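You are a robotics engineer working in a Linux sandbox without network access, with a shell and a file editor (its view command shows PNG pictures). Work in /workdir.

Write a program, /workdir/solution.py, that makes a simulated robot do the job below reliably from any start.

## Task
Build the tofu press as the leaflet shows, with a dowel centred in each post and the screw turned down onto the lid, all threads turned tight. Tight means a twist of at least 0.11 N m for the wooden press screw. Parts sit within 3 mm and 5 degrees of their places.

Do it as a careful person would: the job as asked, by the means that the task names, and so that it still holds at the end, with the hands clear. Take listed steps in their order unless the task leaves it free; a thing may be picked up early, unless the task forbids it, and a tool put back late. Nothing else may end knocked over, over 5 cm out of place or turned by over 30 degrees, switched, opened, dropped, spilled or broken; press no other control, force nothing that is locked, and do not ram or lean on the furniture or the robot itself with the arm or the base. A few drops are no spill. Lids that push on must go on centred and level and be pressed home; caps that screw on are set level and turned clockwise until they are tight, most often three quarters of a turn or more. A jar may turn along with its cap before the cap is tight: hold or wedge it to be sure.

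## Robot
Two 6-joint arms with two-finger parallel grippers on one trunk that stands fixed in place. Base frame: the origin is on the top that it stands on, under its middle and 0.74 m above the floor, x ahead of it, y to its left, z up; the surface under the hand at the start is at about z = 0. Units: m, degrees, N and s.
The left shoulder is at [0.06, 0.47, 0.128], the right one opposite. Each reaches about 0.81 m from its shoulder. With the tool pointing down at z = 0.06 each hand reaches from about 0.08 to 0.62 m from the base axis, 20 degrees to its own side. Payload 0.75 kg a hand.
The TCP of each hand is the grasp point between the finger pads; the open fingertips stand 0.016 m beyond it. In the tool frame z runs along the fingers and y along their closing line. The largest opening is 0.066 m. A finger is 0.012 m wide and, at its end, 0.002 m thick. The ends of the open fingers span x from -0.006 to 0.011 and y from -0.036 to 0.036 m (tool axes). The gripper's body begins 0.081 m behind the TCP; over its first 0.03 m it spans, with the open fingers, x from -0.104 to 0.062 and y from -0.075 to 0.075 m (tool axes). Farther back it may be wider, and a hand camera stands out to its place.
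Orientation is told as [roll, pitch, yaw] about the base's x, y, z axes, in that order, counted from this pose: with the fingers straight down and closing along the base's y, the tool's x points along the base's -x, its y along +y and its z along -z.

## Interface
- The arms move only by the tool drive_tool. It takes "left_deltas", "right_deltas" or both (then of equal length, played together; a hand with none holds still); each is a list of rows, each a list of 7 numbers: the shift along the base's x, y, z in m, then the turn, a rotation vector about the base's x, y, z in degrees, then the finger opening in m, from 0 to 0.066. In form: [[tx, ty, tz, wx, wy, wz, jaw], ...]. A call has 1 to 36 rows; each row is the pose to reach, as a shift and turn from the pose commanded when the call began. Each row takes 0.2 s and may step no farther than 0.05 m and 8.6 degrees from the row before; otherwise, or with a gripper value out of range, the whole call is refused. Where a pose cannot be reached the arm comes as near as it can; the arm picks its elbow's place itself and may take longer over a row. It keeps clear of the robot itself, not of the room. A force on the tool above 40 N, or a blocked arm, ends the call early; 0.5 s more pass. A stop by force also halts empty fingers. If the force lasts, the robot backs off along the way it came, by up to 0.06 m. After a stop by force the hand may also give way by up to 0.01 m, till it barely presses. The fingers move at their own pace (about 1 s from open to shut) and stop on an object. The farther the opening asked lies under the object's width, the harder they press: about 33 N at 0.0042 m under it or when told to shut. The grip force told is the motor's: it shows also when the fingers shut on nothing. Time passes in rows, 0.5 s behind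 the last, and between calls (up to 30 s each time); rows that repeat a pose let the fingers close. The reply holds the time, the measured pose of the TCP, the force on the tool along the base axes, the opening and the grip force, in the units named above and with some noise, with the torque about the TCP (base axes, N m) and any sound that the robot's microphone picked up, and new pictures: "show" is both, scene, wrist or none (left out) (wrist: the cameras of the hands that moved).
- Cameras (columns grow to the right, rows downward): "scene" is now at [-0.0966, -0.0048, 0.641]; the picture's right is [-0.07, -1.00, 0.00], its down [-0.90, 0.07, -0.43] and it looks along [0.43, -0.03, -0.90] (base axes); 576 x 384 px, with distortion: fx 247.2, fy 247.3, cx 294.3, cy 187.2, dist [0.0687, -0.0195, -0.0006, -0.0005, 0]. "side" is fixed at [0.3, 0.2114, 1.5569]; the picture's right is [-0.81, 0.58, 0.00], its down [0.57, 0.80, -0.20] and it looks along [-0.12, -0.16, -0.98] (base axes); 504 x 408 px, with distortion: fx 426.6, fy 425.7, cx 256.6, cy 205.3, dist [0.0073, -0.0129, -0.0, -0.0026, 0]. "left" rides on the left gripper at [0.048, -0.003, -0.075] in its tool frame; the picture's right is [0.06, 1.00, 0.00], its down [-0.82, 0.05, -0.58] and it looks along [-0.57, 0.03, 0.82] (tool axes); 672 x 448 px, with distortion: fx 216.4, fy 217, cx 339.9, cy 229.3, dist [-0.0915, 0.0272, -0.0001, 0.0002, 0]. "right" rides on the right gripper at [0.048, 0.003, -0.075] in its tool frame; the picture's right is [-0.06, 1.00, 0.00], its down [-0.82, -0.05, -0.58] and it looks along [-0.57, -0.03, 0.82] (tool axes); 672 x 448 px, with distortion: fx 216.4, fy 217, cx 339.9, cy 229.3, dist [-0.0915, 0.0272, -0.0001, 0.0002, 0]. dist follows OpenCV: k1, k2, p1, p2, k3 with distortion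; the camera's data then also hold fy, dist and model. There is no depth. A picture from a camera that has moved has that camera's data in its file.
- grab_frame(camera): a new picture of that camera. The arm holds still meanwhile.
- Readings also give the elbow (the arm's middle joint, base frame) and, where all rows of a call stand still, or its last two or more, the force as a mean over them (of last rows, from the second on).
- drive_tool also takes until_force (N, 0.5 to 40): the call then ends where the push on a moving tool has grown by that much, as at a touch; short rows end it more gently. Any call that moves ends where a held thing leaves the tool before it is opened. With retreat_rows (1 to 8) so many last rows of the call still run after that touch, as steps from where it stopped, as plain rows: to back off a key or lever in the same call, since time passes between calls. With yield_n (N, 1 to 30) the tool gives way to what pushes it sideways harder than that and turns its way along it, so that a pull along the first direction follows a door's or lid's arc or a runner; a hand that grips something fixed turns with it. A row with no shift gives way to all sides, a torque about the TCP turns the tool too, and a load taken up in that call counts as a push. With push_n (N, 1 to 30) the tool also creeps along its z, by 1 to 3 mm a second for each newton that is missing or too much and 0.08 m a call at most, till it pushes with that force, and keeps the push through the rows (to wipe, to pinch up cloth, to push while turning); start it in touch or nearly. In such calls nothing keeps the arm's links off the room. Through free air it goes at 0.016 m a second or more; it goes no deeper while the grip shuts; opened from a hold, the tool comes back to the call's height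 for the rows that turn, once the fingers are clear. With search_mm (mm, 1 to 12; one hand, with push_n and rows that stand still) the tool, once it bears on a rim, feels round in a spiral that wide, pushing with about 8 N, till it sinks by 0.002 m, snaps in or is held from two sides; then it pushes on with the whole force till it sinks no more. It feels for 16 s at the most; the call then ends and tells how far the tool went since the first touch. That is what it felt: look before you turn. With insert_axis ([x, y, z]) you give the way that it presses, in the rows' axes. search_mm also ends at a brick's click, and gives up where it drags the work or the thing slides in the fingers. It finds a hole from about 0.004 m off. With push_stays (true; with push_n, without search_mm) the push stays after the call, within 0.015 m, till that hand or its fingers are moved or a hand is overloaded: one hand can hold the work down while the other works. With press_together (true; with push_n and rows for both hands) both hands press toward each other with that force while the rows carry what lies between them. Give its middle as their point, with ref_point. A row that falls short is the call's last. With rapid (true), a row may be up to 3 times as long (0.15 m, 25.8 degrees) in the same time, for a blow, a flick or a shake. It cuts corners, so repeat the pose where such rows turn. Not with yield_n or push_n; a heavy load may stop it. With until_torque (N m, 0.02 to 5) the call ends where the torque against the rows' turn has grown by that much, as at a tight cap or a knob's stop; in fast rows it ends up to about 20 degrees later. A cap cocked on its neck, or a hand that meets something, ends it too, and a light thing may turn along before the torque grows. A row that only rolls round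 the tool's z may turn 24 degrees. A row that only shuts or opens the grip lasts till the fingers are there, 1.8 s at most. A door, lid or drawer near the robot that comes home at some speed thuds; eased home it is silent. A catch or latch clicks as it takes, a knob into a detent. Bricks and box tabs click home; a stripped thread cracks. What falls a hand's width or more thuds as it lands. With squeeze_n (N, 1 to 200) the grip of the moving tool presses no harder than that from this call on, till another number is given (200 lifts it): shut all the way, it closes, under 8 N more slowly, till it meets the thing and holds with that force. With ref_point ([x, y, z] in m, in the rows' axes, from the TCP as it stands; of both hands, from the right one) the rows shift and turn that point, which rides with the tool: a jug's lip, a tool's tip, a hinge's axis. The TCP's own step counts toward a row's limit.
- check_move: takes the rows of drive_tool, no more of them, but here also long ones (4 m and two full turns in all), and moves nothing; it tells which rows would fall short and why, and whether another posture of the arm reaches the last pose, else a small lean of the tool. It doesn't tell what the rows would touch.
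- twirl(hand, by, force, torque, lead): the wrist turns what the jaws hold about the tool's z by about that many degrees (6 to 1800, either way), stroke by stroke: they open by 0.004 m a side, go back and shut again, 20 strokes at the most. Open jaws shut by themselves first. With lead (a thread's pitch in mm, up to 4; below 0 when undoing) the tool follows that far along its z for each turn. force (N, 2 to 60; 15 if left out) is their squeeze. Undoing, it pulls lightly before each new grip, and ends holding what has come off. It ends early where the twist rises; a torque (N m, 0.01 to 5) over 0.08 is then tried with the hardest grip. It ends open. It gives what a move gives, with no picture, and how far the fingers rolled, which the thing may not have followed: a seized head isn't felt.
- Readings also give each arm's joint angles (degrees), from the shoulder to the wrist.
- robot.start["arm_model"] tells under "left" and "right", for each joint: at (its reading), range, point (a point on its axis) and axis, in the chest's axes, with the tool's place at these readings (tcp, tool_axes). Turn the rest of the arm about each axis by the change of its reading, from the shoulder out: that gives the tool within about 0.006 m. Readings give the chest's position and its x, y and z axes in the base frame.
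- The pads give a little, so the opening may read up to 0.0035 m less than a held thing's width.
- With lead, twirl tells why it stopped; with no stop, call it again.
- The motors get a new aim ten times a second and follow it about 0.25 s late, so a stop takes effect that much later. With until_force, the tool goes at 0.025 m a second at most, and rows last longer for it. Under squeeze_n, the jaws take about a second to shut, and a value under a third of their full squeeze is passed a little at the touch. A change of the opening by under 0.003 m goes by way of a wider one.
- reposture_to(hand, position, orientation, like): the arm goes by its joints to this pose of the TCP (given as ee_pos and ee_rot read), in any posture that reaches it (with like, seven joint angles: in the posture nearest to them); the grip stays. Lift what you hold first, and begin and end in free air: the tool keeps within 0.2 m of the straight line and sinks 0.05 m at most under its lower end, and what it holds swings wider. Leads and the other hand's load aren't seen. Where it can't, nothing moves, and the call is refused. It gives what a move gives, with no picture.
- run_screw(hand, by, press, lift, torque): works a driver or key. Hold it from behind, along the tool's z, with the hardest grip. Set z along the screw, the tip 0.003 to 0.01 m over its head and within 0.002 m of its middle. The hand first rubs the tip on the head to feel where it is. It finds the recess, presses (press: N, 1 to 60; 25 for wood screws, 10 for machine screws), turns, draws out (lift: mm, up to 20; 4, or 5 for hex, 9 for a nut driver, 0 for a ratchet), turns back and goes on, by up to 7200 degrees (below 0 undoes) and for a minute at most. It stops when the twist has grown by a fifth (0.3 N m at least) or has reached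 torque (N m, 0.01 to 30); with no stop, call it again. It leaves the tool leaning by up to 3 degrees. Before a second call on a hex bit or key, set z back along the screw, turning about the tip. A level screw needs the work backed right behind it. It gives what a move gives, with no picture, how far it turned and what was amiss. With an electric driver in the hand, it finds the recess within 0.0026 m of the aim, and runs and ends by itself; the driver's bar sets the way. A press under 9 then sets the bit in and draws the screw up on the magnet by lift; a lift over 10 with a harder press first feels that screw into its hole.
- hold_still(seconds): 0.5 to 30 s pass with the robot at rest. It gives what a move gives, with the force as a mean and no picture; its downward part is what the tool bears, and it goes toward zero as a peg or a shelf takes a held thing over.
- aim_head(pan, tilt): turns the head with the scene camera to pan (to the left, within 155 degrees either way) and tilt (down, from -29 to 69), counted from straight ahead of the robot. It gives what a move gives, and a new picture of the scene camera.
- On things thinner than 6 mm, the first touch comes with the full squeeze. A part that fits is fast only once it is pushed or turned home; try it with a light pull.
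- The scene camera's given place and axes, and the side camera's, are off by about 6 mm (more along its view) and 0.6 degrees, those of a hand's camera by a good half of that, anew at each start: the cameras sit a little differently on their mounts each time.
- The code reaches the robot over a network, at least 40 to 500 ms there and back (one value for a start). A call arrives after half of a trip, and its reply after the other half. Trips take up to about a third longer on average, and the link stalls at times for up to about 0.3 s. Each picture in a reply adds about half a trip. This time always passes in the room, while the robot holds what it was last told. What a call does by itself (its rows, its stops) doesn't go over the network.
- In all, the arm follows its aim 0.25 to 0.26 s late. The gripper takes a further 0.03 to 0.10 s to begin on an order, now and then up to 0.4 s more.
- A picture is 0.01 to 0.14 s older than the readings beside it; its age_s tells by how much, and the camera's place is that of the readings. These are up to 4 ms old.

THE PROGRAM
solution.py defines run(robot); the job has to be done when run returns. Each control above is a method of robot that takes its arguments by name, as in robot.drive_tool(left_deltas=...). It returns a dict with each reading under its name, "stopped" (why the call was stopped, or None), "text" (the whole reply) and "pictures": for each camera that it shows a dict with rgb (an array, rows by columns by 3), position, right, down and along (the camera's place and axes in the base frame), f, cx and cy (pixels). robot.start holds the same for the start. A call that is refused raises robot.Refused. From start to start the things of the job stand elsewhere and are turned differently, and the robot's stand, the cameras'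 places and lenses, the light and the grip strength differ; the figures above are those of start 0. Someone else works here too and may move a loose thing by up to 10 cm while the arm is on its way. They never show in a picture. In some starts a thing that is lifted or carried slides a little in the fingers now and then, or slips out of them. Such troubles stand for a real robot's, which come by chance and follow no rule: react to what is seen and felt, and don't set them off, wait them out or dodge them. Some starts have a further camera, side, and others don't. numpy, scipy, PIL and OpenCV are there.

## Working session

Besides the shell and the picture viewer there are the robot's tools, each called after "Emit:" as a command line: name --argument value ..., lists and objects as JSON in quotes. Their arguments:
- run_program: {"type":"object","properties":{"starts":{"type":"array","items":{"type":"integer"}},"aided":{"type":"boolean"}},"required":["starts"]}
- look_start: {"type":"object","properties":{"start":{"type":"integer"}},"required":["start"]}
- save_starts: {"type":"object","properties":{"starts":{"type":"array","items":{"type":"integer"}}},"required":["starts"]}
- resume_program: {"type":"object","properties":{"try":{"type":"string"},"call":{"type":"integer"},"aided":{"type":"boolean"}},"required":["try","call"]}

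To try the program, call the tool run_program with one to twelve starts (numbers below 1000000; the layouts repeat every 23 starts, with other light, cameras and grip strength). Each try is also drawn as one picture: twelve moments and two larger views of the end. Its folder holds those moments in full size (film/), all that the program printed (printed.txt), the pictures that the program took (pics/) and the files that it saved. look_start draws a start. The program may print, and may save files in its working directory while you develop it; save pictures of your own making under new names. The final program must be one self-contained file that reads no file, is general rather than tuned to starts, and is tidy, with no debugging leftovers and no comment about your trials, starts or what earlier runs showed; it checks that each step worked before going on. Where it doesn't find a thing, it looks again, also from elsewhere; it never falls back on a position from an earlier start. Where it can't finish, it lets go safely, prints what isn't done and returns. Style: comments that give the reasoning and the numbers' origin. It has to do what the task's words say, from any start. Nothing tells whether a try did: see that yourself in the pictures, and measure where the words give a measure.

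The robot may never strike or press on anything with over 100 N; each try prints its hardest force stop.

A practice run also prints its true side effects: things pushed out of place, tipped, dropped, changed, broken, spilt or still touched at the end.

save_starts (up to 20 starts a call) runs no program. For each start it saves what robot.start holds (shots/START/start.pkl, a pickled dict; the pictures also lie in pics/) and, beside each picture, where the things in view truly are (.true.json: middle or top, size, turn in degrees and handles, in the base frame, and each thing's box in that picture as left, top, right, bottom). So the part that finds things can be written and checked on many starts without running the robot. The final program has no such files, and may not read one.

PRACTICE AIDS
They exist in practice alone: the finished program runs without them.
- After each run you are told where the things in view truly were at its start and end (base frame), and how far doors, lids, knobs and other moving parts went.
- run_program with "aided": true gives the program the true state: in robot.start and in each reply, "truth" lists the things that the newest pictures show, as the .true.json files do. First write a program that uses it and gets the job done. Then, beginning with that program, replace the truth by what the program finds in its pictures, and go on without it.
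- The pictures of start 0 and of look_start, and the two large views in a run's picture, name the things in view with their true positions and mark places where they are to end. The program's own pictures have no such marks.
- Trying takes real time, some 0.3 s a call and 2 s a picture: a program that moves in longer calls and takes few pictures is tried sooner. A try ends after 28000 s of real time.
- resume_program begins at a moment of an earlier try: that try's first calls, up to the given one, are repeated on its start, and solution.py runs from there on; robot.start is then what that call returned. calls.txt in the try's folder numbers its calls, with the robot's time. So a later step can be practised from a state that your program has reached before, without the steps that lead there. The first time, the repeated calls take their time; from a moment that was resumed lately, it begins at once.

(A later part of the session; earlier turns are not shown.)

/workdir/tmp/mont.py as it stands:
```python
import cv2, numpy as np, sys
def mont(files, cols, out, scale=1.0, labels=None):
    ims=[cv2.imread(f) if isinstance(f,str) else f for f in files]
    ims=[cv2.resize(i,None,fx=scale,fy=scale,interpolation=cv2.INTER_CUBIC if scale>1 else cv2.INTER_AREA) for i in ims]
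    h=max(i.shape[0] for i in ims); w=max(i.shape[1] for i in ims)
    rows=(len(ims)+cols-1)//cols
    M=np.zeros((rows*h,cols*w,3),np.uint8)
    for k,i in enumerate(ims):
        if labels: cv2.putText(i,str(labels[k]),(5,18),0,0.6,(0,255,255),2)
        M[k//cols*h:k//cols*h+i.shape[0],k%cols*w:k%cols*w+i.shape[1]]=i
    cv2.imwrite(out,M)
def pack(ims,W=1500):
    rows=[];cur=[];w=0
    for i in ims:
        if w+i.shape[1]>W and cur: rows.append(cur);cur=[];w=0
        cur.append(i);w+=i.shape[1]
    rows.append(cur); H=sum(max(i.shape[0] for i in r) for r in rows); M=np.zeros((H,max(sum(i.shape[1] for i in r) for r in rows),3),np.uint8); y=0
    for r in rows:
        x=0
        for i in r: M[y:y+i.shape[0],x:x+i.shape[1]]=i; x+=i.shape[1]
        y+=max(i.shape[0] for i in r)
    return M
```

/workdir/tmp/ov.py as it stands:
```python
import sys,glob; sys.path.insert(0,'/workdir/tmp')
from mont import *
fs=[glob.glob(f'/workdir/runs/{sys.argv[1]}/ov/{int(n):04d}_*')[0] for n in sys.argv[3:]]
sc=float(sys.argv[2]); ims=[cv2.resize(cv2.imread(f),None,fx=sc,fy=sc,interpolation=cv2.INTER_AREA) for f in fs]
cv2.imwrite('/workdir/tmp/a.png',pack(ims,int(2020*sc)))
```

```bash
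cd /workdir && cd tmp && cat lg.sh && ./lg.sh 031_start110 235 'xxxx' 170 2>&1 | head -70
```

```text
#!/bin/bash
# lg.sh run [from call] : log without fit lines
sed 's/np.float64//g' /workdir/runs/$1/log.txt | awk -v n=${2:-0} '($1+0>=n)||($1!~/^[0-9]+$/)' | grep -v -E "${3:-  fit }" | cut -c1-${4:-150}
237 466s   fit watcher 0.65 7 [1.4 -0.4 -2.9 | -0.2 0.3 -0.3]
237 466s   fit held 0.79 0 [-2.7 -0.3 1.0 | 0.8 0.3 -0.3]
237 466s   fit own 0.61 10 [0.9 0.2 0.4 | 0.1 0.4 -0.0]
237 466s   fit base 0.74/196+236 long  0.38/29+136 long  0.38/52+47 short 0.90/56+100
237 466s   off [-1.8 -0.5 -1.7 | -0.2 1.1 0.3] 9.8 err [-0.4 -0.1 -0.6] 0.009
237 466s    sway 1.6
241 476s   fit watcher 0.64 7 [1.4 -0.6 -2.6 | -0.2 0.3 -0.3]
241 476s   fit held 0.76 0 [-2.8 -0.1 1.0 | 0.3 -0.1 0.1]
241 476s   fit own 0.64 7 [1.2 -0.1 0.5 | 0.1 0.5 0.0]
241 476s   fit base 0.77/192+238 long  0.41/25+135 long  0.41/52+47 short 0.89/57+109
241 476s   off [-1.3 -0.6 -2.2 | -0.0 1.6 0.3] 10.2 err [ 0.4  0.3 -0.6] 0.009
244 480s   fit watcher 0.66 5 [1.6 -3.9 -4.2 | 0.6 0.2 0.1]
244 480s   fit held 0.73 0 [-2.6 -0.1 1.1 | 0.4 0.2 0.0]
244 480s   fit own 0.63 8 [1.2 -1.8 0.6 | 0.7 0.5 0.1]
244 480s   fit base 0.77/202+244 long  0.39/57+62 long  0.77/76+47 short 0.90/55+115
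244 480s   off [-0.3 0.6 -2.5 | -0.4 -0.2 -0.1] 33.7 err [-0.9 -0.3 -0.9] 0.009
245 484s    home [0.6 0.2 -0.1 | 0.0 -0.2 0.1]
248 486s   fit watcher 0.77 0 [0.7 0.1 -3.5 | -0.5 -0.1 -0.3]
248 486s   fit held 0.75 0 [-2.4 -0.3 1.1 | 0.7 0.2 -0.0]
248 486s   fit own 0.67 5 [1.8 -0.5 0.2 | 0.3 0.4 0.0]
248 486s   fit base 0.76/205+238 long  0.42/42+96 long  0.81/67+39 short 0.89/56+109
248 486s   off [-0.6 -0.2 -3.1 | -0.0 0.3 -0.2] 25.1 err [-0.4  0.1 -0.6] 0.009
248 486s    sway 1
252 494s   fit watcher 0.64 7 [0.8 -2.1 -3.4 | 0.1 0.2 -0.2]
252 494s   fit held 0.78 0 [-3.0 -0.2 1.1 | 0.6 0.8 -0.1]
252 494s   fit own 0.55 15 [0.6 -1.1 0.5 | 0.2 0.6 -0.0]
252 494s   fit base 0.78/202+247 long  0.42/23+86 long  0.18/67+37 short 0.90/55+108
252 494s   off [0.8 -0.2 -3.1 | -0.1 -0.7 0.0] 19.8 err [-0.4  0.5 -0.3] 0.009
255 499s   fit watcher 0.7 2 [1.3 1.8 -2.5 | -1.0 0.2 -0.3]
255 499s   fit held 0.79 0 [-3.3 -0.1 1.3 | 0.4 0.7 -0.1]
255 499s   fit own 0.66 6 [1.5 -1.6 0.6 | 0.6 0.5 -0.0]
255 499s   fit base 0.78/199+245 long  0.43/20+103 long  0.81/55+38 short 0.89/56+104
255 499s   off [0.3 0.4 -1.8 | 0.1 0.3 0.3] 12.4 err [-0.4 -0.4 -0.3] 0.009
258 504s   fit watcher 0.65 7 [1.3 -0.3 -3.1 | -0.2 0.2 -0.3]
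258 504s   fit held 0.76 0 [-3.6 -0.2 1.3 | 0.6 0.9 -0.1]
258 504s   fit own 0.62 9 [1.2 1.5 0.3 | -0.7 0.5 -0.2]
258 504s   fit base 0.77/196+236 long  0.36/20+119 long  0.34/52+41 short 0.90/57+115
258 504s   off [-2.6 -0.4 -1.7 | -0.1 0.8 0.3] 9.7 err [-0.3 -0.1 -0.4] 0.009
258 504s    sway 1
262 513s   fit watcher 0.65 6 [1.5 -0.7 -3.1 | -0.2 0.3 -0.2]
262 513s   fit held 0.8 0 [-2.4 -0.3 1.1 | 0.8 0.2 -0.1]
262 513s   fit own 0.61 10 [1.0 0.7 0.2 | -0.1 0.4 0.1]
262 513s   fit base 0.75/194+237 long  0.33/24+114 long  0.31/52+43 short 0.91/60+115
262 513s   off [-2.7 -0.8 -1.8 | 0.2 0.9 0.4] 9.8 err [ 0.3  0.1 -0.4] 0.009
262 513s    sway 1.6
266 523s   fit watcher 0.62 9 [1.2 -0.7 -3.0 | -0.3 0.2 -0.2]
266 523s   fit held 0.77 0 [-2.7 -0.0 1.2 | 0.3 0.2 -0.0]
266 523s   fit own 0.63 8 [1.1 0.3 0.3 | -0.1 0.4 -0.0]
266 523s   fit base 0.75/191+237 long  0.34/23+107 long  0.39/52+52 short 0.90/59+115
266 523s   off [-2.4 -0.9 -1.6 | 0.2 1.1 0.4] 9.9 err [ 0.1 -0.2 -0.4] 0.009
266 523s PRINT trouble: the short side doesn't find its way in
266 523s MARK trouble
274 554s grip short side 0.83 [-2.5 -0.2 1.1 | 0.6 -0.0 0.0] 0.009
279 562s spot short side 0.86 [-2.6 -0.2 -0.4 | 0.5 0.7 0.3]
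323 655s survey again 14 0.76 [255.19  -5.95  19.82] -175.6
323 655s again long side 0.26 [1.6 1.8 0.6 | 4.3 -4.7 -1.9]
323 655s again long side 0.84 [-0.2 1.1 0.9 | -0.2 0.8 0.2]
323 655s again short side 0.51 [3.1 1.3 3.7 | -2.2 -0.5 0.1]
323 655s again short side 0.8 [0.1 0.5 2.7 | -0.6 1.1 -0.2]
323 655s again lid 0.87 [0.2 0.3 1.7 | 0.0 -0.1 0.2]
323 655s again post 0.82 [-0.4 -0.6 1.6 | 0.0 -0.1 0.7]
323 655s again post 0.78 [0.8 -0.3 -1.0 | 0.3 0.3 -0.2]
323 655s again beam 0.82 [-0.2 -0.5 -1.5 | -0.7 0.5 0.0]
323 655s again dowel 0.88 [0.6 0.4 -0.5 | 0.1 -0.5 -0.2]
323 655s again dowel 0.88 [0.8 0.1 -1.9 | 0.0 0.1 -0.1]
323 655s again screw 0.8 [1.5 0.7 0.2 | 0.2 0.1 -0.0]
323 655s found long side ((0.9), array([256.85, -23.13,  44.32]), array([ 0., -1., -0.]))
323 655s found short side ((0.52), array([196.48, 145.57,  30.69]), array([-0.  , -0.04,  1.  ]))
323 655s MARK move
323 655s ASIDE long side right [256.85 -23.13  44.32] [ 0. -1. -0.] [ 599.62 -249.35   30.  ] [0. 0. 1.]
```

```bash
cd /workdir && cat dev/p9_job.py
```

```text
# ---------------------------------------------------------------- building the press

class Step:
    """One kind of part in the leaflet's order. Lengths are given in mm and kept in m.

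    `places` are its poses in the base's frame, and `anchors` its points that meet the parts before it. It touches
    those when it still has `mouth` to go, and is brought in from `lead_in`. Along its own axes, `sway` is how far it is
    moved to and fro to find the opening, and `limits` how far from its place it may seem before it is fitted anew:
    3 mm where the press itself holds it closer than the cameras can tell, else a camera's error less.
    The first push ends `short` of its place. Its `cover` is the later part that hides it or holds it down.
    """

    def __init__(self, name, places, anchors, mouth, lead_in, sway, limits, cover=None, short=0):
        self.name, self.cover = name, cover
        self.mouth, self.lead_in, self.short = mouth * 1e-3, lead_in * 1e-3, short * 1e-3
        # A round part may be turned about its own axis, so only that axis has to point the right way.
        self.axes = {"dowel": [1], "screw": [2]}.get(name, [0, 1, 2])
        self.anchors, self.sway, self.limits = (np.array(values) * 1e-3 for values in (anchors, sway, limits))
        self.places = [pose(np.array(place[:3]) * 1e-3, place[3] * DEG * Z) for place in places]

    def misfit(self, place, seat):
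        """How far a part is from its place; 1 is at the limit."""
        off = inv(place) @ seat
        shift, tilt = off[:3, 3] / self.limits, max(norm((off - np.eye(4))[:3, k]) for k in self.axes)
        return max(norm(shift[:2]), abs(shift[2]), tilt / (4 * DEG))


STEPS = [Step("long side", [(0, -45.05, 45, 0), (0, 45.05, 45, 0)], [(-70, 0, -32), (70, 0, -32)],
              mouth=5, lead_in=30, sway=(0, 2.5, 0), limits=(3, 3, 2), cover="short side"),
         Step("short side", [(-60, 0, 47.5, 90), (60, 0, 47.5, 90)], [(-45, 0, 20), (45, 0, 20)],
              mouth=27.3, lead_in=63, sway=(0, 2.5, 0), limits=(3, 3, 2), cover="lid"),
         Step("lid", [(0, 0, 57.5, 0)], [(-60, 0, 10), (60, 0, 10), (0, -45, 10), (0, 45, 10)],
              mouth=55, lead_in=80, sway=(2.5, 2, 0), limits=(2, 2, 2), cover="beam"),
         Step("post", [(-111.8, 0, 68.2, 0), (111.8, 0, 68.2, 0)], [(0, -20, -55), (0, 20, -55)],
              mouth=31.2, lead_in=45, sway=(0, 0, 2.5), limits=(1.8, 3.5, 3), cover="beam"),
         Step("beam", [(0, 0, 115.2, 0)], [(-112, 0, 30), (112, 0, 30)],
              mouth=50, lead_in=72, sway=(3.5, 0, 0), limits=(3, 3, 2.2), cover="dowel"),
         # Held by its end, a dowel goes in only so far before the fingers meet the post.
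         Step("dowel", [(-112, 0, 127.7, 0), (112, 0, 127.7, 0)], [(0, -10, 0), (0, 10, 0)],
              mouth=47, lead_in=62, sway=(2.5, 0, 0), limits=(5, 1.5, 3.5), short=20),
         Step("screw", [(0, 0, 135, 0)], [(0, 0, -10)],
              mouth=34.2, lead_in=45, sway=(2, 0, 0), limits=(3, 3, 3), short=30.2)]
STEP = {step.name: step for step in STEPS}
# The screw sinks 8 mm a turn (measured). It is turned till the twist has grown by well over the 0.11 N m asked for.
PITCH, TIGHT = 0.008, 0.18


def zone_around(T, margin):
    """The room that the press needs, with its posts on their way in, and a margin in mm."""
    return Body(T, block_shape(((-170 - margin, 170 + margin), (-95 - margin, 95 + margin), (-20, 200))))


class Builder(Worker):
    """Fits the parts, one after the other."""

    def __init__(self, robot):
        super().__init__(robot)
        self.tight, self.reviewed, self.drags, self.idle_twists = False, False, 0, []

    def way_in(self, step, place):
        """The direction in the room in which a part goes home."""
        if step.name == "post":
            return -np.sign(place[0, 3]) * self.base.T[:3, 0]
        return (self.base.T @ place)[:3, 1] if step.name == "dowel" else -self.base.T[:3, 2]

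    def goal(self, step, place, back=0.0):
        """The pose in the room of a part that has `back` to go, suited to the parts that it meets as they really sit.

        Those have play, so the nearer it is to home, the more it draws them to where they belong.
        """
        T, mates = self.base.T @ place, [self.base] + [part for part in self.fitted() if part.name != step.name]
        points, moves = apply(T, step.anchors), []
        for point in points:
            mate = min(mates, key=lambda body: depth_in(body.shape, apply(inv(body.T), point)).min())
            moves.append(apply(mate.T @ inv(self.base.T @ mate.place), point) - point)
        spokes = points - points.mean(0)
        twist = np.cross(spokes, moves)[:, 2].sum() / ((spokes[:, :2] ** 2).sum() + 1e-5)
        share = 1 if step.name in ("dowel", "screw") else np.clip(1.2 * back / step.mouth, 0, 1)
        return shifted(nudged(T, np.r_[np.mean(moves, 0), 0, 0, twist] * share), -self.way_in(step, place) * back)

    def free_places(self, step):
        """The places of a step that no part has yet, each in every way round that a part can sit there."""
        taken = [part.place for part in self.fitted() if part.name == step.name]
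        turns = range(0, 360, 60 if step.name == "screw" else 180)
        return [place @ pose(rot=by * DEG * Z) for place in step.places for by in turns
                if all(norm(gap(other, place)[:3]) > 0.01 for other in taken)]

    def paths(self, step):
        """For each free place: the place and the poses on the way into it."""
        end = step.short * (step.name != "screw")
        return [(place, [shifted(self.goal(step, place, step.lead_in), 0.004 * Z), self.goal(step, place, end)])
                for place in self.free_places(step)]

    def sway(self, arm, point, twists):
        """Moves a held point to and fro with the waist and the wrist; shoulder and elbow would stick and jump."""
        tools = arm.tool_at(arm.aim + np.vstack([np.zeros(6), 1e-5 * np.eye(6)]))
        frames = tools @ pose(apply(inv(arm.tool), point))
        slope = np.array([gap(T, frames[0]) for T in frames[1:]]).T / 1e-5
        weight = np.diag(1 / spread(0.1, (0.8, 0.8, 0.1)) ** 2)
        stiff = np.diag(1 / (np.array([5, 0.01, 0.01, 5, 5, 5]) * DEG) ** 2)
        steps = np.linalg.solve(slope.T @ weight @ slope + stiff, slope.T @ weight @ np.transpose(twists)).T
        arm.follow(arm.aim + steps, pressing=True)

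    def insert(self, arm, step, place, eyes, short):
        """Brings the held part to its mouth by sight and presses it in by stages, swaying it where it sticks."""
        part = arm.held

        def left():
            """How far the end of the part that is farthest from home still has to go."""
            self.measure(arm, *eyes)
            apart = apply(self.goal(step, place), step.anchors) - apply(part.T, step.anchors)
            rest = apart @ self.way_in(step, place)
            log("  off", mm(gap(inv(self.goal(step, place, rest.max())) @ part.T, np.eye(4))), round(rest.max() * 1e3, 1), truth(self, part), arm.width)  #DBG
            return rest.max()

        def press_to(back):
            self.steer(arm, self.goal(step, place, back), 0.003)
            for size in (0, 1, 1.6):
                if size:
                    log("   sway", size)  #DBG
                    sizes = np.sin(np.arange(1, 25) * math.pi / 4) * np.linspace(0.4, 1, 24) * size
                    self.sway(arm, part.T[:3, 3], sizes[:, None] * np.r_[part.T[:3, :3] @ step.sway, 0, 0, 0])
                if left() < max(back + 0.003, short + 0.0025):
                    return True
            return False

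        rest = left()
        if rest > step.mouth + 0.012:
            # It is lined up before it goes on, as it passes close by other parts on its way to the mouth.
            self.steer(arm, self.goal(step, place, max(rest, step.lead_in)))
        for attempt in range(4):
            if attempt or rest > step.mouth - 0.004:
                self.steer(arm, self.goal(step, place, step.mouth + 0.007))
                rest = left()
                arm.home_in(self.goal(step, place, step.mouth + 0.004) @ inv(part.grip))
            stops = [step.mouth - depth for depth in (0.006, 0.016, 0.034)]
            stops = [back for back in stops if short + 0.003 < back < rest - 0.003]
            if all(press_to(back) for back in stops + [short - 0.0015 * (step.name != "dowel")]):
                break
        else:
            raise Trouble(f"the {part.name} doesn't find its way in")
        for _ in range(3):
            if not short and step.misfit(self.goal(step, place), part.T) > 0.6:
                arm.home_in(self.goal(step, place) @ inv(part.grip))
                left()

    def stroke(self, arm, rest):
        """Turns the held screw as far as the wrist goes. Returns whether it has got tight.

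        It goes fast till 2 mm above the lid, and from there in short steps with a look at the twist after each.
        """
        end = HIGHEST[5] - 4 * DEG
        arm.wind(np.clip((rest - 0.002) / PITCH * 2 * math.pi, 0, end - arm.aim[5]), 7 * DEG, PITCH, until_torque=0.3)
        log("   fast", round(rest * 1e3, 1), round(arm.q[5] / DEG), round(arm.twist, 3), round(arm.tool[2, 3] * 1e3, 1), arm.width)  #DBG
        if rest > 0.003:
            self.idle_twists += [self.twist(arm)]
        idle, rise = np.median(self.idle_twists or [0.06]), 0
        while arm.aim[5] < end - 8 * DEG:
            try:
                arm.wind((2 if rise > TIGHT / 3 else 8) * DEG, 2 * DEG, PITCH, until_torque=TIGHT)
            except Trouble:
                self.check_hold(arm)
            rise = arm.twist - idle
            log("   slow", round(arm.command[5] / DEG, 1), round(arm.q[5] / DEG, 1), round(rise, 3), round(arm.tool[2, 3] * 1e3, 1), screw_truth(arm))  #DBG
            if rise > TIGHT and self.twist(arm) - idle > TIGHT:
                overdo(self, arm, idle)  #DBG
                return True
        return False

    def twist(self, arm):
        """The mean of some readings, as a single one is off by about 0.03 N m."""
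        twists = [arm.twist]
        for _ in range(3):
            arm.read(self.robot.hold_still(seconds=0.5))
            twists.append(arm.twist)
        log("   twists", np.round(twists, 3).tolist())  #DBG
        return np.mean(twists)

    def tighten(self, arm, step, place, eyes):
        """Turns the screw down stroke by stroke, and sees after each how far it has sunk."""
        part = arm.held
        for _ in range(10):
            rest = (part.T - self.goal(step, place))[2, 3]
            if rest > step.mouth - 0.005:
                # Until its thread has taken, the screw needs a light push: the arm gives about 1 N for each mm.
                turned = yaw_of(inv(self.base.T @ place) @ part.T)
                self.steer(arm, self.goal(step, place, rest - 0.003) @ pose(rot=turned * Z))
            tight = self.stroke(arm, rest)
            self.check_hold(arm)
            if tight:
                if (part.T - self.goal(step, place))[2, 3] > 0.005:
                    raise Trouble("the screw is stuck before it reaches the lid")
                self.tight = True
                arm.relax()
                for _ in range(3):
                    self.measure(arm, *eyes)
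                    if self.centre_beam(arm):
                        break
                return
            self.release(arm, leave=False)
            upright, ways = pose(part.T[:3, 3], yaw_of(part.T) * Z), [way for way in part.grasps if way.firm]
            grasp = ways[arm.wound_back([upright @ way.T for way in ways])]
            arm.swing([np.r_[arm.q[:5], arm.joints_for(upright @ grasp.T)[5]]])
            self.inspect(part, arm, *eyes)
            arm.home_in(shifted(upright, part.T[:3, 3] - upright[:3, 3]) @ grasp.T)
            self.shut_on(part, arm, grasp)
            part.seat = None
            self.centre_beam(arm)
        raise Trouble("the screw doesn't get tight")

    def centre_beam(self, arm):
        """Leads the beam back over the base's middle by the held screw. Returns whether it was there already.

        The beam has play. It wanders with the hand that turns the screw, and would take posts and dowels along.
        """
        off = self.kinds["beam"][0].seat[:3, 3] * (1, 1, 0)
        log("   beam", off[:2] * 1e3, truth(self, self.kinds["beam"][0]))  #DBG
        if norm(off) < 0.001:
            return True
        arm.home_in(shifted(arm.tool, -self.base.T[:3, :3] @ off))
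        return False

    def release(self, arm, leave=True):
        """Lets go of a part that sits in the press."""
        part = arm.held
        part.has_sat, part.seat = True, inv(self.base.T) @ arm.tool @ part.grip
        self.let_go(arm, leave)

    def fit(self, step, place, arm):
        """Fits the held part into its place, lets go, and looks at how it sits."""
        part = arm.held
        part.place, short = place, 0 if part.has_sat else step.short
        poses = [part.T, self.goal(step, place, short), self.goal(step, place, step.mouth)]
        if step.name == "screw":
            poses = [self.goal(step, place) @ pose(rot=by * DEG * Z) for by in range(0, 360, 30)] + poses
        eyes = self.watch(arm, part, part.grip, poses)
        if not (step.name == "screw" and part.has_sat):
            self.insert(arm, step, place, eyes, short)
        if step.name == "screw":
            part.has_sat = True
            self.tighten(arm, step, place, eyes)
        self.release(arm)
        self.inspect(part, arm, *eyes)
        self.park(self.other(arm), arm)

    def refit(self, step, part):
        """Takes hold of a part where it sits in the press, and fits it anew."""
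        ways, home = [way for way in part.grasps if way.firm], self.goal(step, part.place)
        if step.name == "screw":
            home = shifted(part.T, (home - part.T)[:3, 3])
        ratings = [self.rate(arm, ways, [home, part.T], part) + self.rate(arm, ways, [home], part)
                   - [way.cost for way in ways] for arm in self.arms]
        hand, way = np.unravel_index(np.argmax(ratings), np.shape(ratings))
        part.refits += 1
        log("REFIT", part.name, hand, np.max(ratings), ways[way].T[:3, 3] * 1e3)  #DBG
        if np.max(ratings) > -np.inf:
            arm = self.arms[hand]
            self.take_hold(part, arm, ways[way], lambda: self.inspect(part, arm))
            part.seat = None
            self.fit(step, part.place, arm)

    def move_aside(self, part, site):
        """Sets a part down out of the way, where it can be taken from to go into a press that stands at the site."""
        actual, neighbour = self.base.T, self.blocker(part)
        if neighbour:
            self.kept_free.append(Body(part.T, block_shape([(-170, 170)] * 3)))
            part = neighbour
        self.put_base(site)
        paths = [path for _, path in self.paths(STEP[part.name])]
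        self.put_base(actual)
        plan = self.stopover(part, paths)
        if plan is None:
            # The balls that stand for the hand are a few mm bigger than it is, so the next try may ask for less room.
            self.least_room = max(self.least_room - 0.002, -0.005)
            raise Trouble(f"the {part.name} can't be taken where it lies")
        _, part, arm, grasp, path = plan
        log("ASIDE", part.name, arm.name, part.T[:3, 3] * 1e3, part.T[2, :3], path[-1][:3, 3] * 1e3, path[-1][2, :3])  #DBG
        self.pick(part, arm, grasp)
        self.set_down(arm, path[-1])
        self.park()

    def inside(self, zone):
        """The loose parts that reach into a zone."""
        return [part for part in self.loose()
                if part.T is not None and distance(carried(part.shape, part.T[None]), 0.0, [zone])[0] < 0]

    def bring_base(self):
        """One move towards having the base at the site, with nothing near it. Returns whether no move was needed.

        A base that has parts in it is fetched back only from well off the site, and only where a hand can take it.
        """
        site, begun = self.choose_site(), bool(self.fitted())
        self.kept_free, off = [zone_around(site, 20)], gap(site, self.base.T)
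        there = max(norm(off[:2]) / 0.014, abs(math.sin(off[5])) / 0.08) < (2.2 if begun else 1) or self.drags > 8
        crowding, plan = [] if there and begun else self.inside(self.kept_free[0]), None
        if not there:
            ways = list(itertools.islice(self.base_ways(site), 8))
            parts = [part for part in self.loose() if part.T is not None]
            poses = min(ways, key=lambda poses: len(self.in_the_way(poses, parts, 0.012)), default=None)
            if ways:
                crowding = self.in_the_way(poses, parts, 0.012) + crowding
                self.kept_free += [Body(T, self.base.shape) for T in poses[::3]]
                plan = not crowding and self.drag_plan(poses)
        if crowding:
            self.move_aside(crowding[0], site)
        elif plan:
            self.drags += 1
            self.drag(*plan)
            log("DRAGGED", plan[0].name, mm(gap(self.base.T, plan[2][-1])))  #DBG
            self.park()
        elif not there and not begun:
            self.drags += 3
            raise Trouble("the base can't be brought to where both arms reach it")
        return not crowding and not plan

    def advance(self, step):
        """One move towards having a part of this kind in its place."""
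        self.kept_free, crowding = [zone_around(self.base.T, 20)], self.inside(zone_around(self.base.T, 0))
        parts = crowding[:1] or [part for part in self.kinds[step.name] if part.seat is None and part.T is not None]
        if not parts:
            raise Trouble(f"a {step.name} isn't found")
        ways = self.paths(STEP[parts[0].name])
        plan = parts[0].name == step.name and self.direct(parts, [path for _, path in ways])
        if not plan:
            return self.move_aside(parts[0], self.base.T)
        _, part, arm, grasp, path = plan
        place = next(place for place, each in ways if each is path)
        if step.name == "screw":
            place, path = ways[arm.wound_back([each[0] @ grasp.T for _, each in ways])]
        log("PLAN", part.name, arm.name, round(plan[0], 2), "cost", grasp.cost, place[:3, 3] * 1e3)  #DBG
        self.pick(part, arm, grasp)
        self.carry(arm, path[0])
        mark(self, "carried", step, place, arm)  #DBG
        self.fit(step, place, arm)

    def misfit(self, part):
        step = STEP[part.name]
        return step.misfit(inv(self.base.T) @ self.goal(step, part.place), part.seat)

    def adopt(self):
        """Counts a loose part that is found on its way into a place as sitting there, to be pushed home."""
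        for part in self.loose():
            step = STEP[part.name]
            for place in self.free_places(step) if part.T is not None else ():
                rest = (self.goal(step, place) - part.T)[:3, 3] @ self.way_in(step, place)
                off = gap(self.goal(step, place, rest), part.T)
                tilt = max(norm((self.base.T @ place - part.T)[:3, k]) for k in step.axes)
                if -0.003 < rest < step.mouth - 0.001 and norm(off[:3]) < 0.005 and tilt < 10 * DEG:
                    part.place, part.seat, part.has_sat = place, inv(self.base.T) @ part.T, True
                    log("ADOPT", part.name, rest)  #DBG
                    break

    def review(self, dowel):
        """Looks at a dowel from as nearly straight above as an arm can, where both its ends show against the post."""
        middle = dowel.T[:3, 3]
        for lean, arm in itertools.product((0, -15, 15, -30, 30), self.arms):
            eye = middle + 0.15 * self.base.T[:3, :3] @ turn(lean * DEG * Y) @ Z
            q = arm.joints_for(np.array([gaze(arm, eye, middle, heading) for heading in np.arange(0, 360, 15) * DEG]))
            merit = np.minimum(leeway(q) / (4 * DEG), self.clearance(arm, q, OPEN) / 0.018)
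            if merit.max() > 1:
                arm.swing(self.route(arm, q[merit.argmax()]))
                self.inspect(dowel, arm)
                return self.park(arm)

    def move(self):
        """Does the next thing that the leaflet calls for. Returns whether nothing was left to do."""
        if self.kinds["beam"][0].seat is None and not self.bring_base():
            return False
        for step in STEPS:
            parts = self.kinds[step.name]
            # A covered part is seen less well, and is taken again only if it is clearly off.
            buried = any(part.name == step.cover for part in self.fitted())
            for part in parts:
                if part.seat is not None and part.refits < 4:
                    if not self.tight if step.name == "screw" else self.misfit(part) > (1.6 if buried else 1):
                        self.refit(step, part)
                        return False
            if any(part.seat is None for part in parts):
                self.advance(step)
                return False
        if self.reviewed:
            return True
        # The dowels lie loose on the beam, and may have crept while the screw was turned.
        self.reviewed = True
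        for dowel in self.kinds["dowel"]:
            self.review(dowel)
        return False

    def empty(self, arm):
        """Gets rid of a held part: one that sits in the press stays there, another is drawn out and set down."""
        part = arm.held
        self.check_hold(arm)
        if part.has_sat:
            return self.release(arm)
        if part.place is not None:
            self.steer(arm, self.goal(STEP[part.name], part.place, STEP[part.name].lead_in))
        self.put_away(arm)

    def recover(self):
        """Brings both hands, empty, to their resting places, whatever goes wrong on the way."""
        def attempt(action, *arguments):
            try:
                action(*arguments)
            except (Trouble, self.robot.Refused) as trouble:
                print("while clearing up:", trouble)

        for arm in sorted(self.arms, key=lambda arm: arm.held is not None):
            for action in (self.empty, self.lower):
                if arm.held:
                    attempt(action, arm)
            attempt(self.withdraw, arm)
            attempt(self.park, arm)
            arm.resync()

    def build(self):
        """Builds the press. After any trouble it clears up, looks at everything again and goes on from what it sees."""
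        troubles, moves, done = 0, 0, False
        for arm in self.arms:
            arm.resync()
        while not done and troubles < 12 and moves < 70:
            try:
                self.survey()
                self.adopt()
                while not done and moves < 70:
                    moves += 1
                    mark(self, "move")  #DBG
                    done = self.move()
            except (Trouble, self.robot.Refused) as trouble:
                troubles += 1
                print("trouble:", trouble)
                mark(self, "trouble")  #DBG
                if self.tried:
                    # The grasp may have been to blame, so next time another one is liked a little better.
                    self.tried.cost += 0.25
                self.recover()
        self.report()

    def report(self):
        undone = [f"a {part.name} isn't in its place" for part in self.parts
                  if part.seat is None or self.misfit(part) > 1.7]
        undone += ["the screw isn't tight"] * (not self.tight)
        print("Not done: " + "; ".join(undone) if undone else "The press is built and its screw is tight.")


def run(robot):
    Builder(robot).build()
```

```bash
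cd /workdir/tmp && ./lg.sh 031_start110 130 'fit (watcher|held|own)' 150 2>&1 | head -75; ls ../runs/031_start110/ov | awk -F_ '$1>180 && $1<270' | tr '\n' ' '
```

```text
131 276s MARK move
131 276s PLAN long side left 4.67 cost 0.15 [ 0.   45.05 45.  ]
133 281s spot long side 0.74 [-1.1 -1.7 1.0 | 0.3 0.2 -0.1]
135 283s spot long side 0.71 [-0.4 -0.6 -0.5 | 0.6 -0.2 -0.2]
136 285s at grasp long side [1.1 -1.2 0.1 | 0.2 -0.1 -0.1]
139 289s grip long side 0.74 [0.2 -0.3 0.7 | 0.7 -2.3 0.4] 0.009
141 298s MARK carried
143 306s watch 68 0.42 [  32.42   15.17  110.16   63.9    69.75 -121.46]
145 306s   fit base 0.91/140+540 long  0.73/138+1 long  0.88/83+158
145 306s   off [-0.4 0.6 -0.4 | -0.5 -0.3 0.0] 38.4 err [-0.7 -0.5 -1. ] 0.009
149 311s   fit base 0.92/125+344 long  0.79/102+9 long  0.89/83+195
149 311s   off [0.7 0.6 -0.2 | 0.4 0.2 0.0] 10.3 err [-1.8 -0.6  0.1] 0.009
150 313s    home [-0.4 -1.5 4.6 | -0.4 -0.1 -0.1]
151 314s    home [1.0 -1.5 1.9 | -0.6 -0.0 0.1]
152 315s    home [0.9 1.0 -1.1 | 0.5 -0.0 -0.1]
153 316s    home [-0.5 -0.5 -1.3 | 0.2 -0.0 -0.2]
156 318s   fit base 0.92/133+342 long  0.80/72+46 long  0.87/83+171
156 318s   off [0.4 0.7 -0.2 | 0.6 0.2 -0.1] -0.1 err [-1.6 -0.7 -0.4] 0.009
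161 324s   fit base 0.93/200+342 long  0.81/134+81
161 324s SEAT long side 0.83 [0.5 0.2 -0.1 | 0.3 0.3 -0.2] err [-1.6 -0.2 -0.1]
165 340s MARK move
165 340s PLAN short side left 4.72 cost 0.0 [60.   0.  47.5]
167 345s spot short side 0.87 [-1.1 -0.3 0.6 | -0.3 -0.1 0.2]
169 347s spot short side 0.87 [-0.1 -0.9 -0.3 | 0.4 0.3 -0.2]
170 350s at grasp short side [0.8 0.4 -0.1 | -0.1 -0.1 0.1]
173 353s grip short side 0.81 [-1.9 -0.7 0.2 | 1.0 -0.2 -0.1] 0.009
174 360s MARK carried
177 375s watch 53 0.39 [ 103.97    4.81  122.08  -62.37   59.02 -130.26]
179 375s   fit base 0.92/293+322 long  0.78/52+86 long  0.72/88+122 short 0.45/58+133
179 375s   off [-0.3 -1.0 0.2 | -1.7 -0.2 0.3] 71.1 err [-0.5  4.2 -0.6] 0.009
183 380s   fit base 0.91/242+241 long  0.82/5+62 long  0.77/80+54 short 0.48/58+125
183 380s   off [0.4 0.0 0.2 | 0.3 0.2 0.1] 36.3 err [-0.3  3.7 -0.3] 0.009
184 382s    home [0.5 0.1 1.8 | 0.1 0.1 0.0]
185 383s    home [0.8 -0.8 2.3 | -0.6 -0.1 0.0]
186 384s    home [-0.0 -0.3 1.7 | -0.4 -0.3 0.0]
187 385s    home [-0.4 1.0 0.2 | 0.2 0.3 0.0]
190 387s   fit base 0.90/202+232 long  0.79/5+74 long  0.79/67+42 short 0.90/57+107
190 387s   off [0.1 -0.4 -1.6 | 0.0 -2.4 0.6] 26.9 err [-0.7 -0.  -0.5] 0.009
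190 387s    sway 1
194 395s   fit base 0.90/200+240 long  0.53/6+82 long  0.76/67+38 short 0.89/54+103
194 395s   off [-0.1 -0.3 -4.6 | 0.1 -5.3 0.4] 27.3 err [-0.3  0.4 -0.3] 0.009
194 395s    sway 1.6
198 403s   fit base 0.89/198+239 long  0.56/5+86 long  0.78/66+38 short 0.88/54+104
198 403s   off [0.8 -0.2 -5.0 | -0.0 -5.3 0.9] 27.4 err [ 0.   0.  -0.2] 0.009
201 406s   fit base 0.76/206+236 long  0.30/25+63 long  0.82/80+52 short 0.89/55+116
201 406s   off [1.8 -0.9 -0.8 | 0.4 0.0 0.1] 32.8 err [ 0.1 -0.1 -0.7] 0.009
202 408s    home [-0.6 -0.2 -1.5 | 0.2 -0.1 -0.0]
203 409s    home [0.3 0.2 0.2 | -0.0 0.2 -0.1]
206 411s   fit base 0.75/219+239 long  0.31/15+75 long  0.21/67+37 short 0.91/54+108
206 411s   off [-0.2 0.4 -1.5 | 0.1 -0.3 -0.5] 21.1 err [ 0.   0.8 -0.6] 0.009
209 416s   fit base 0.78/197+238 long  0.27/7+85 long  0.80/54+38 short 0.88/55+105
209 416s   off [0.3 0.2 -0.7 | -0.0 0.1 0.1] 11.5 err [-0.7 -0.1 -0.1] 0.009
212 420s   fit base 0.75/199+240 long  0.20/16+89 long  0.38/51+41 short 0.91/56+120
212 420s   off [-2.4 -0.4 -1.3 | 0.3 1.0 0.3] 9.8 err [-0.6 -0.  -0.5] 0.009
212 420s    sway 1
216 429s   fit base 0.75/199+239 long  0.28/16+94 long  0.37/52+41 short 0.90/55+119
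216 429s   off [-2.3 -0.4 -1.5 | 0.1 1.1 0.2] 9.8 err [-0.6 -0.1 -0.5] 0.009
216 429s    sway 1.6
220 439s   fit base 0.73/199+237 long  0.29/17+94 long  0.36/51+46 short 0.90/54+116
220 439s   off [-2.4 -0.5 -1.6 | 0.1 1.2 0.1] 9.8 err [ 0.3  0.  -0.6] 0.009
223 443s   fit base 0.76/228+246 long  0.35/34+57 long  0.69/158+47 short 0.88/57+117
223 443s   off [1.0 -0.5 -2.5 | 0.1 -0.4 0.7] 33.5 err [-1.1  0.2 -1.3] 0.009
224 447s    home [0.5 0.1 0.4 | 0.0 -0.1 0.3]
227 449s   fit base 0.77/209+223 long  0.43/36+77 long  0.81/65+39 short 0.90/56+106
227 449s   off [-0.7 0.5 -2.4 | -0.1 0.3 -0.7] 23.2 err [-0.1  0.5 -0.6] 0.009
230 453s   fit base 0.78/199+238 long  0.44/17+126 long  0.83/55+39 short 0.88/56+107
230 453s   off [-0.5 0.4 -1.1 | 0.1 0.1 0.2] 12.0 err [-0.5  0.1 -0.6] 0.009
233 456s   fit base 0.74/200+235 long  0.40/21+136 long  0.39/52+45 short 0.90/57+103
233 456s   off [-2.1 -0.0 -1.4 | 0.1 0.9 0.0] 9.7 err [-0.1  0.2 -0.5] 0.009
233 456s    sway 1
237 466s   fit base 0.74/196+236 long  0.38/29+136 long  0.38/52+47 short 0.90/56+100
237 466s   off [-1.8 -0.5 -1.7 | -0.2 1.1 0.3] 9.8 err [-0.4 -0.1 -0.6] 0.009
237 466s    sway 1.6
241 476s   fit base 0.77/192+238 long  0.41/25+135 long  0.41/52+47 short 0.89/57+109
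241 476s   off [-1.3 -0.6 -2.2 | -0.0 1.6 0.3] 10.2 err [ 0.4  0.3 -0.6] 0.009
0183_fit.jpg 0190_fit.jpg 0194_fit.jpg 0198_fit.jpg 0201_fit.jpg 0206_fit.jpg 0209_fit.jpg 0212_fit.jpg 0216_fit.jpg 0220_fit.jpg 0223_fit.jpg 0227_fit.jpg 0230_fit.jpg 0233_fit.jpg 0237_fit.jpg 0241_fit.jpg 0244_fit.jpg 0248_fit.jpg 0252_fit.jpg 0255_fit.jpg 0258_fit.jpg 0262_fit.jpg 0266_fit.jpg 
```

```bash
cd /workdir/tmp && python3 ov.py 031_start110 0.6 183 190 198 212 2>&1 | tail -3
```

```text
(no output)
```

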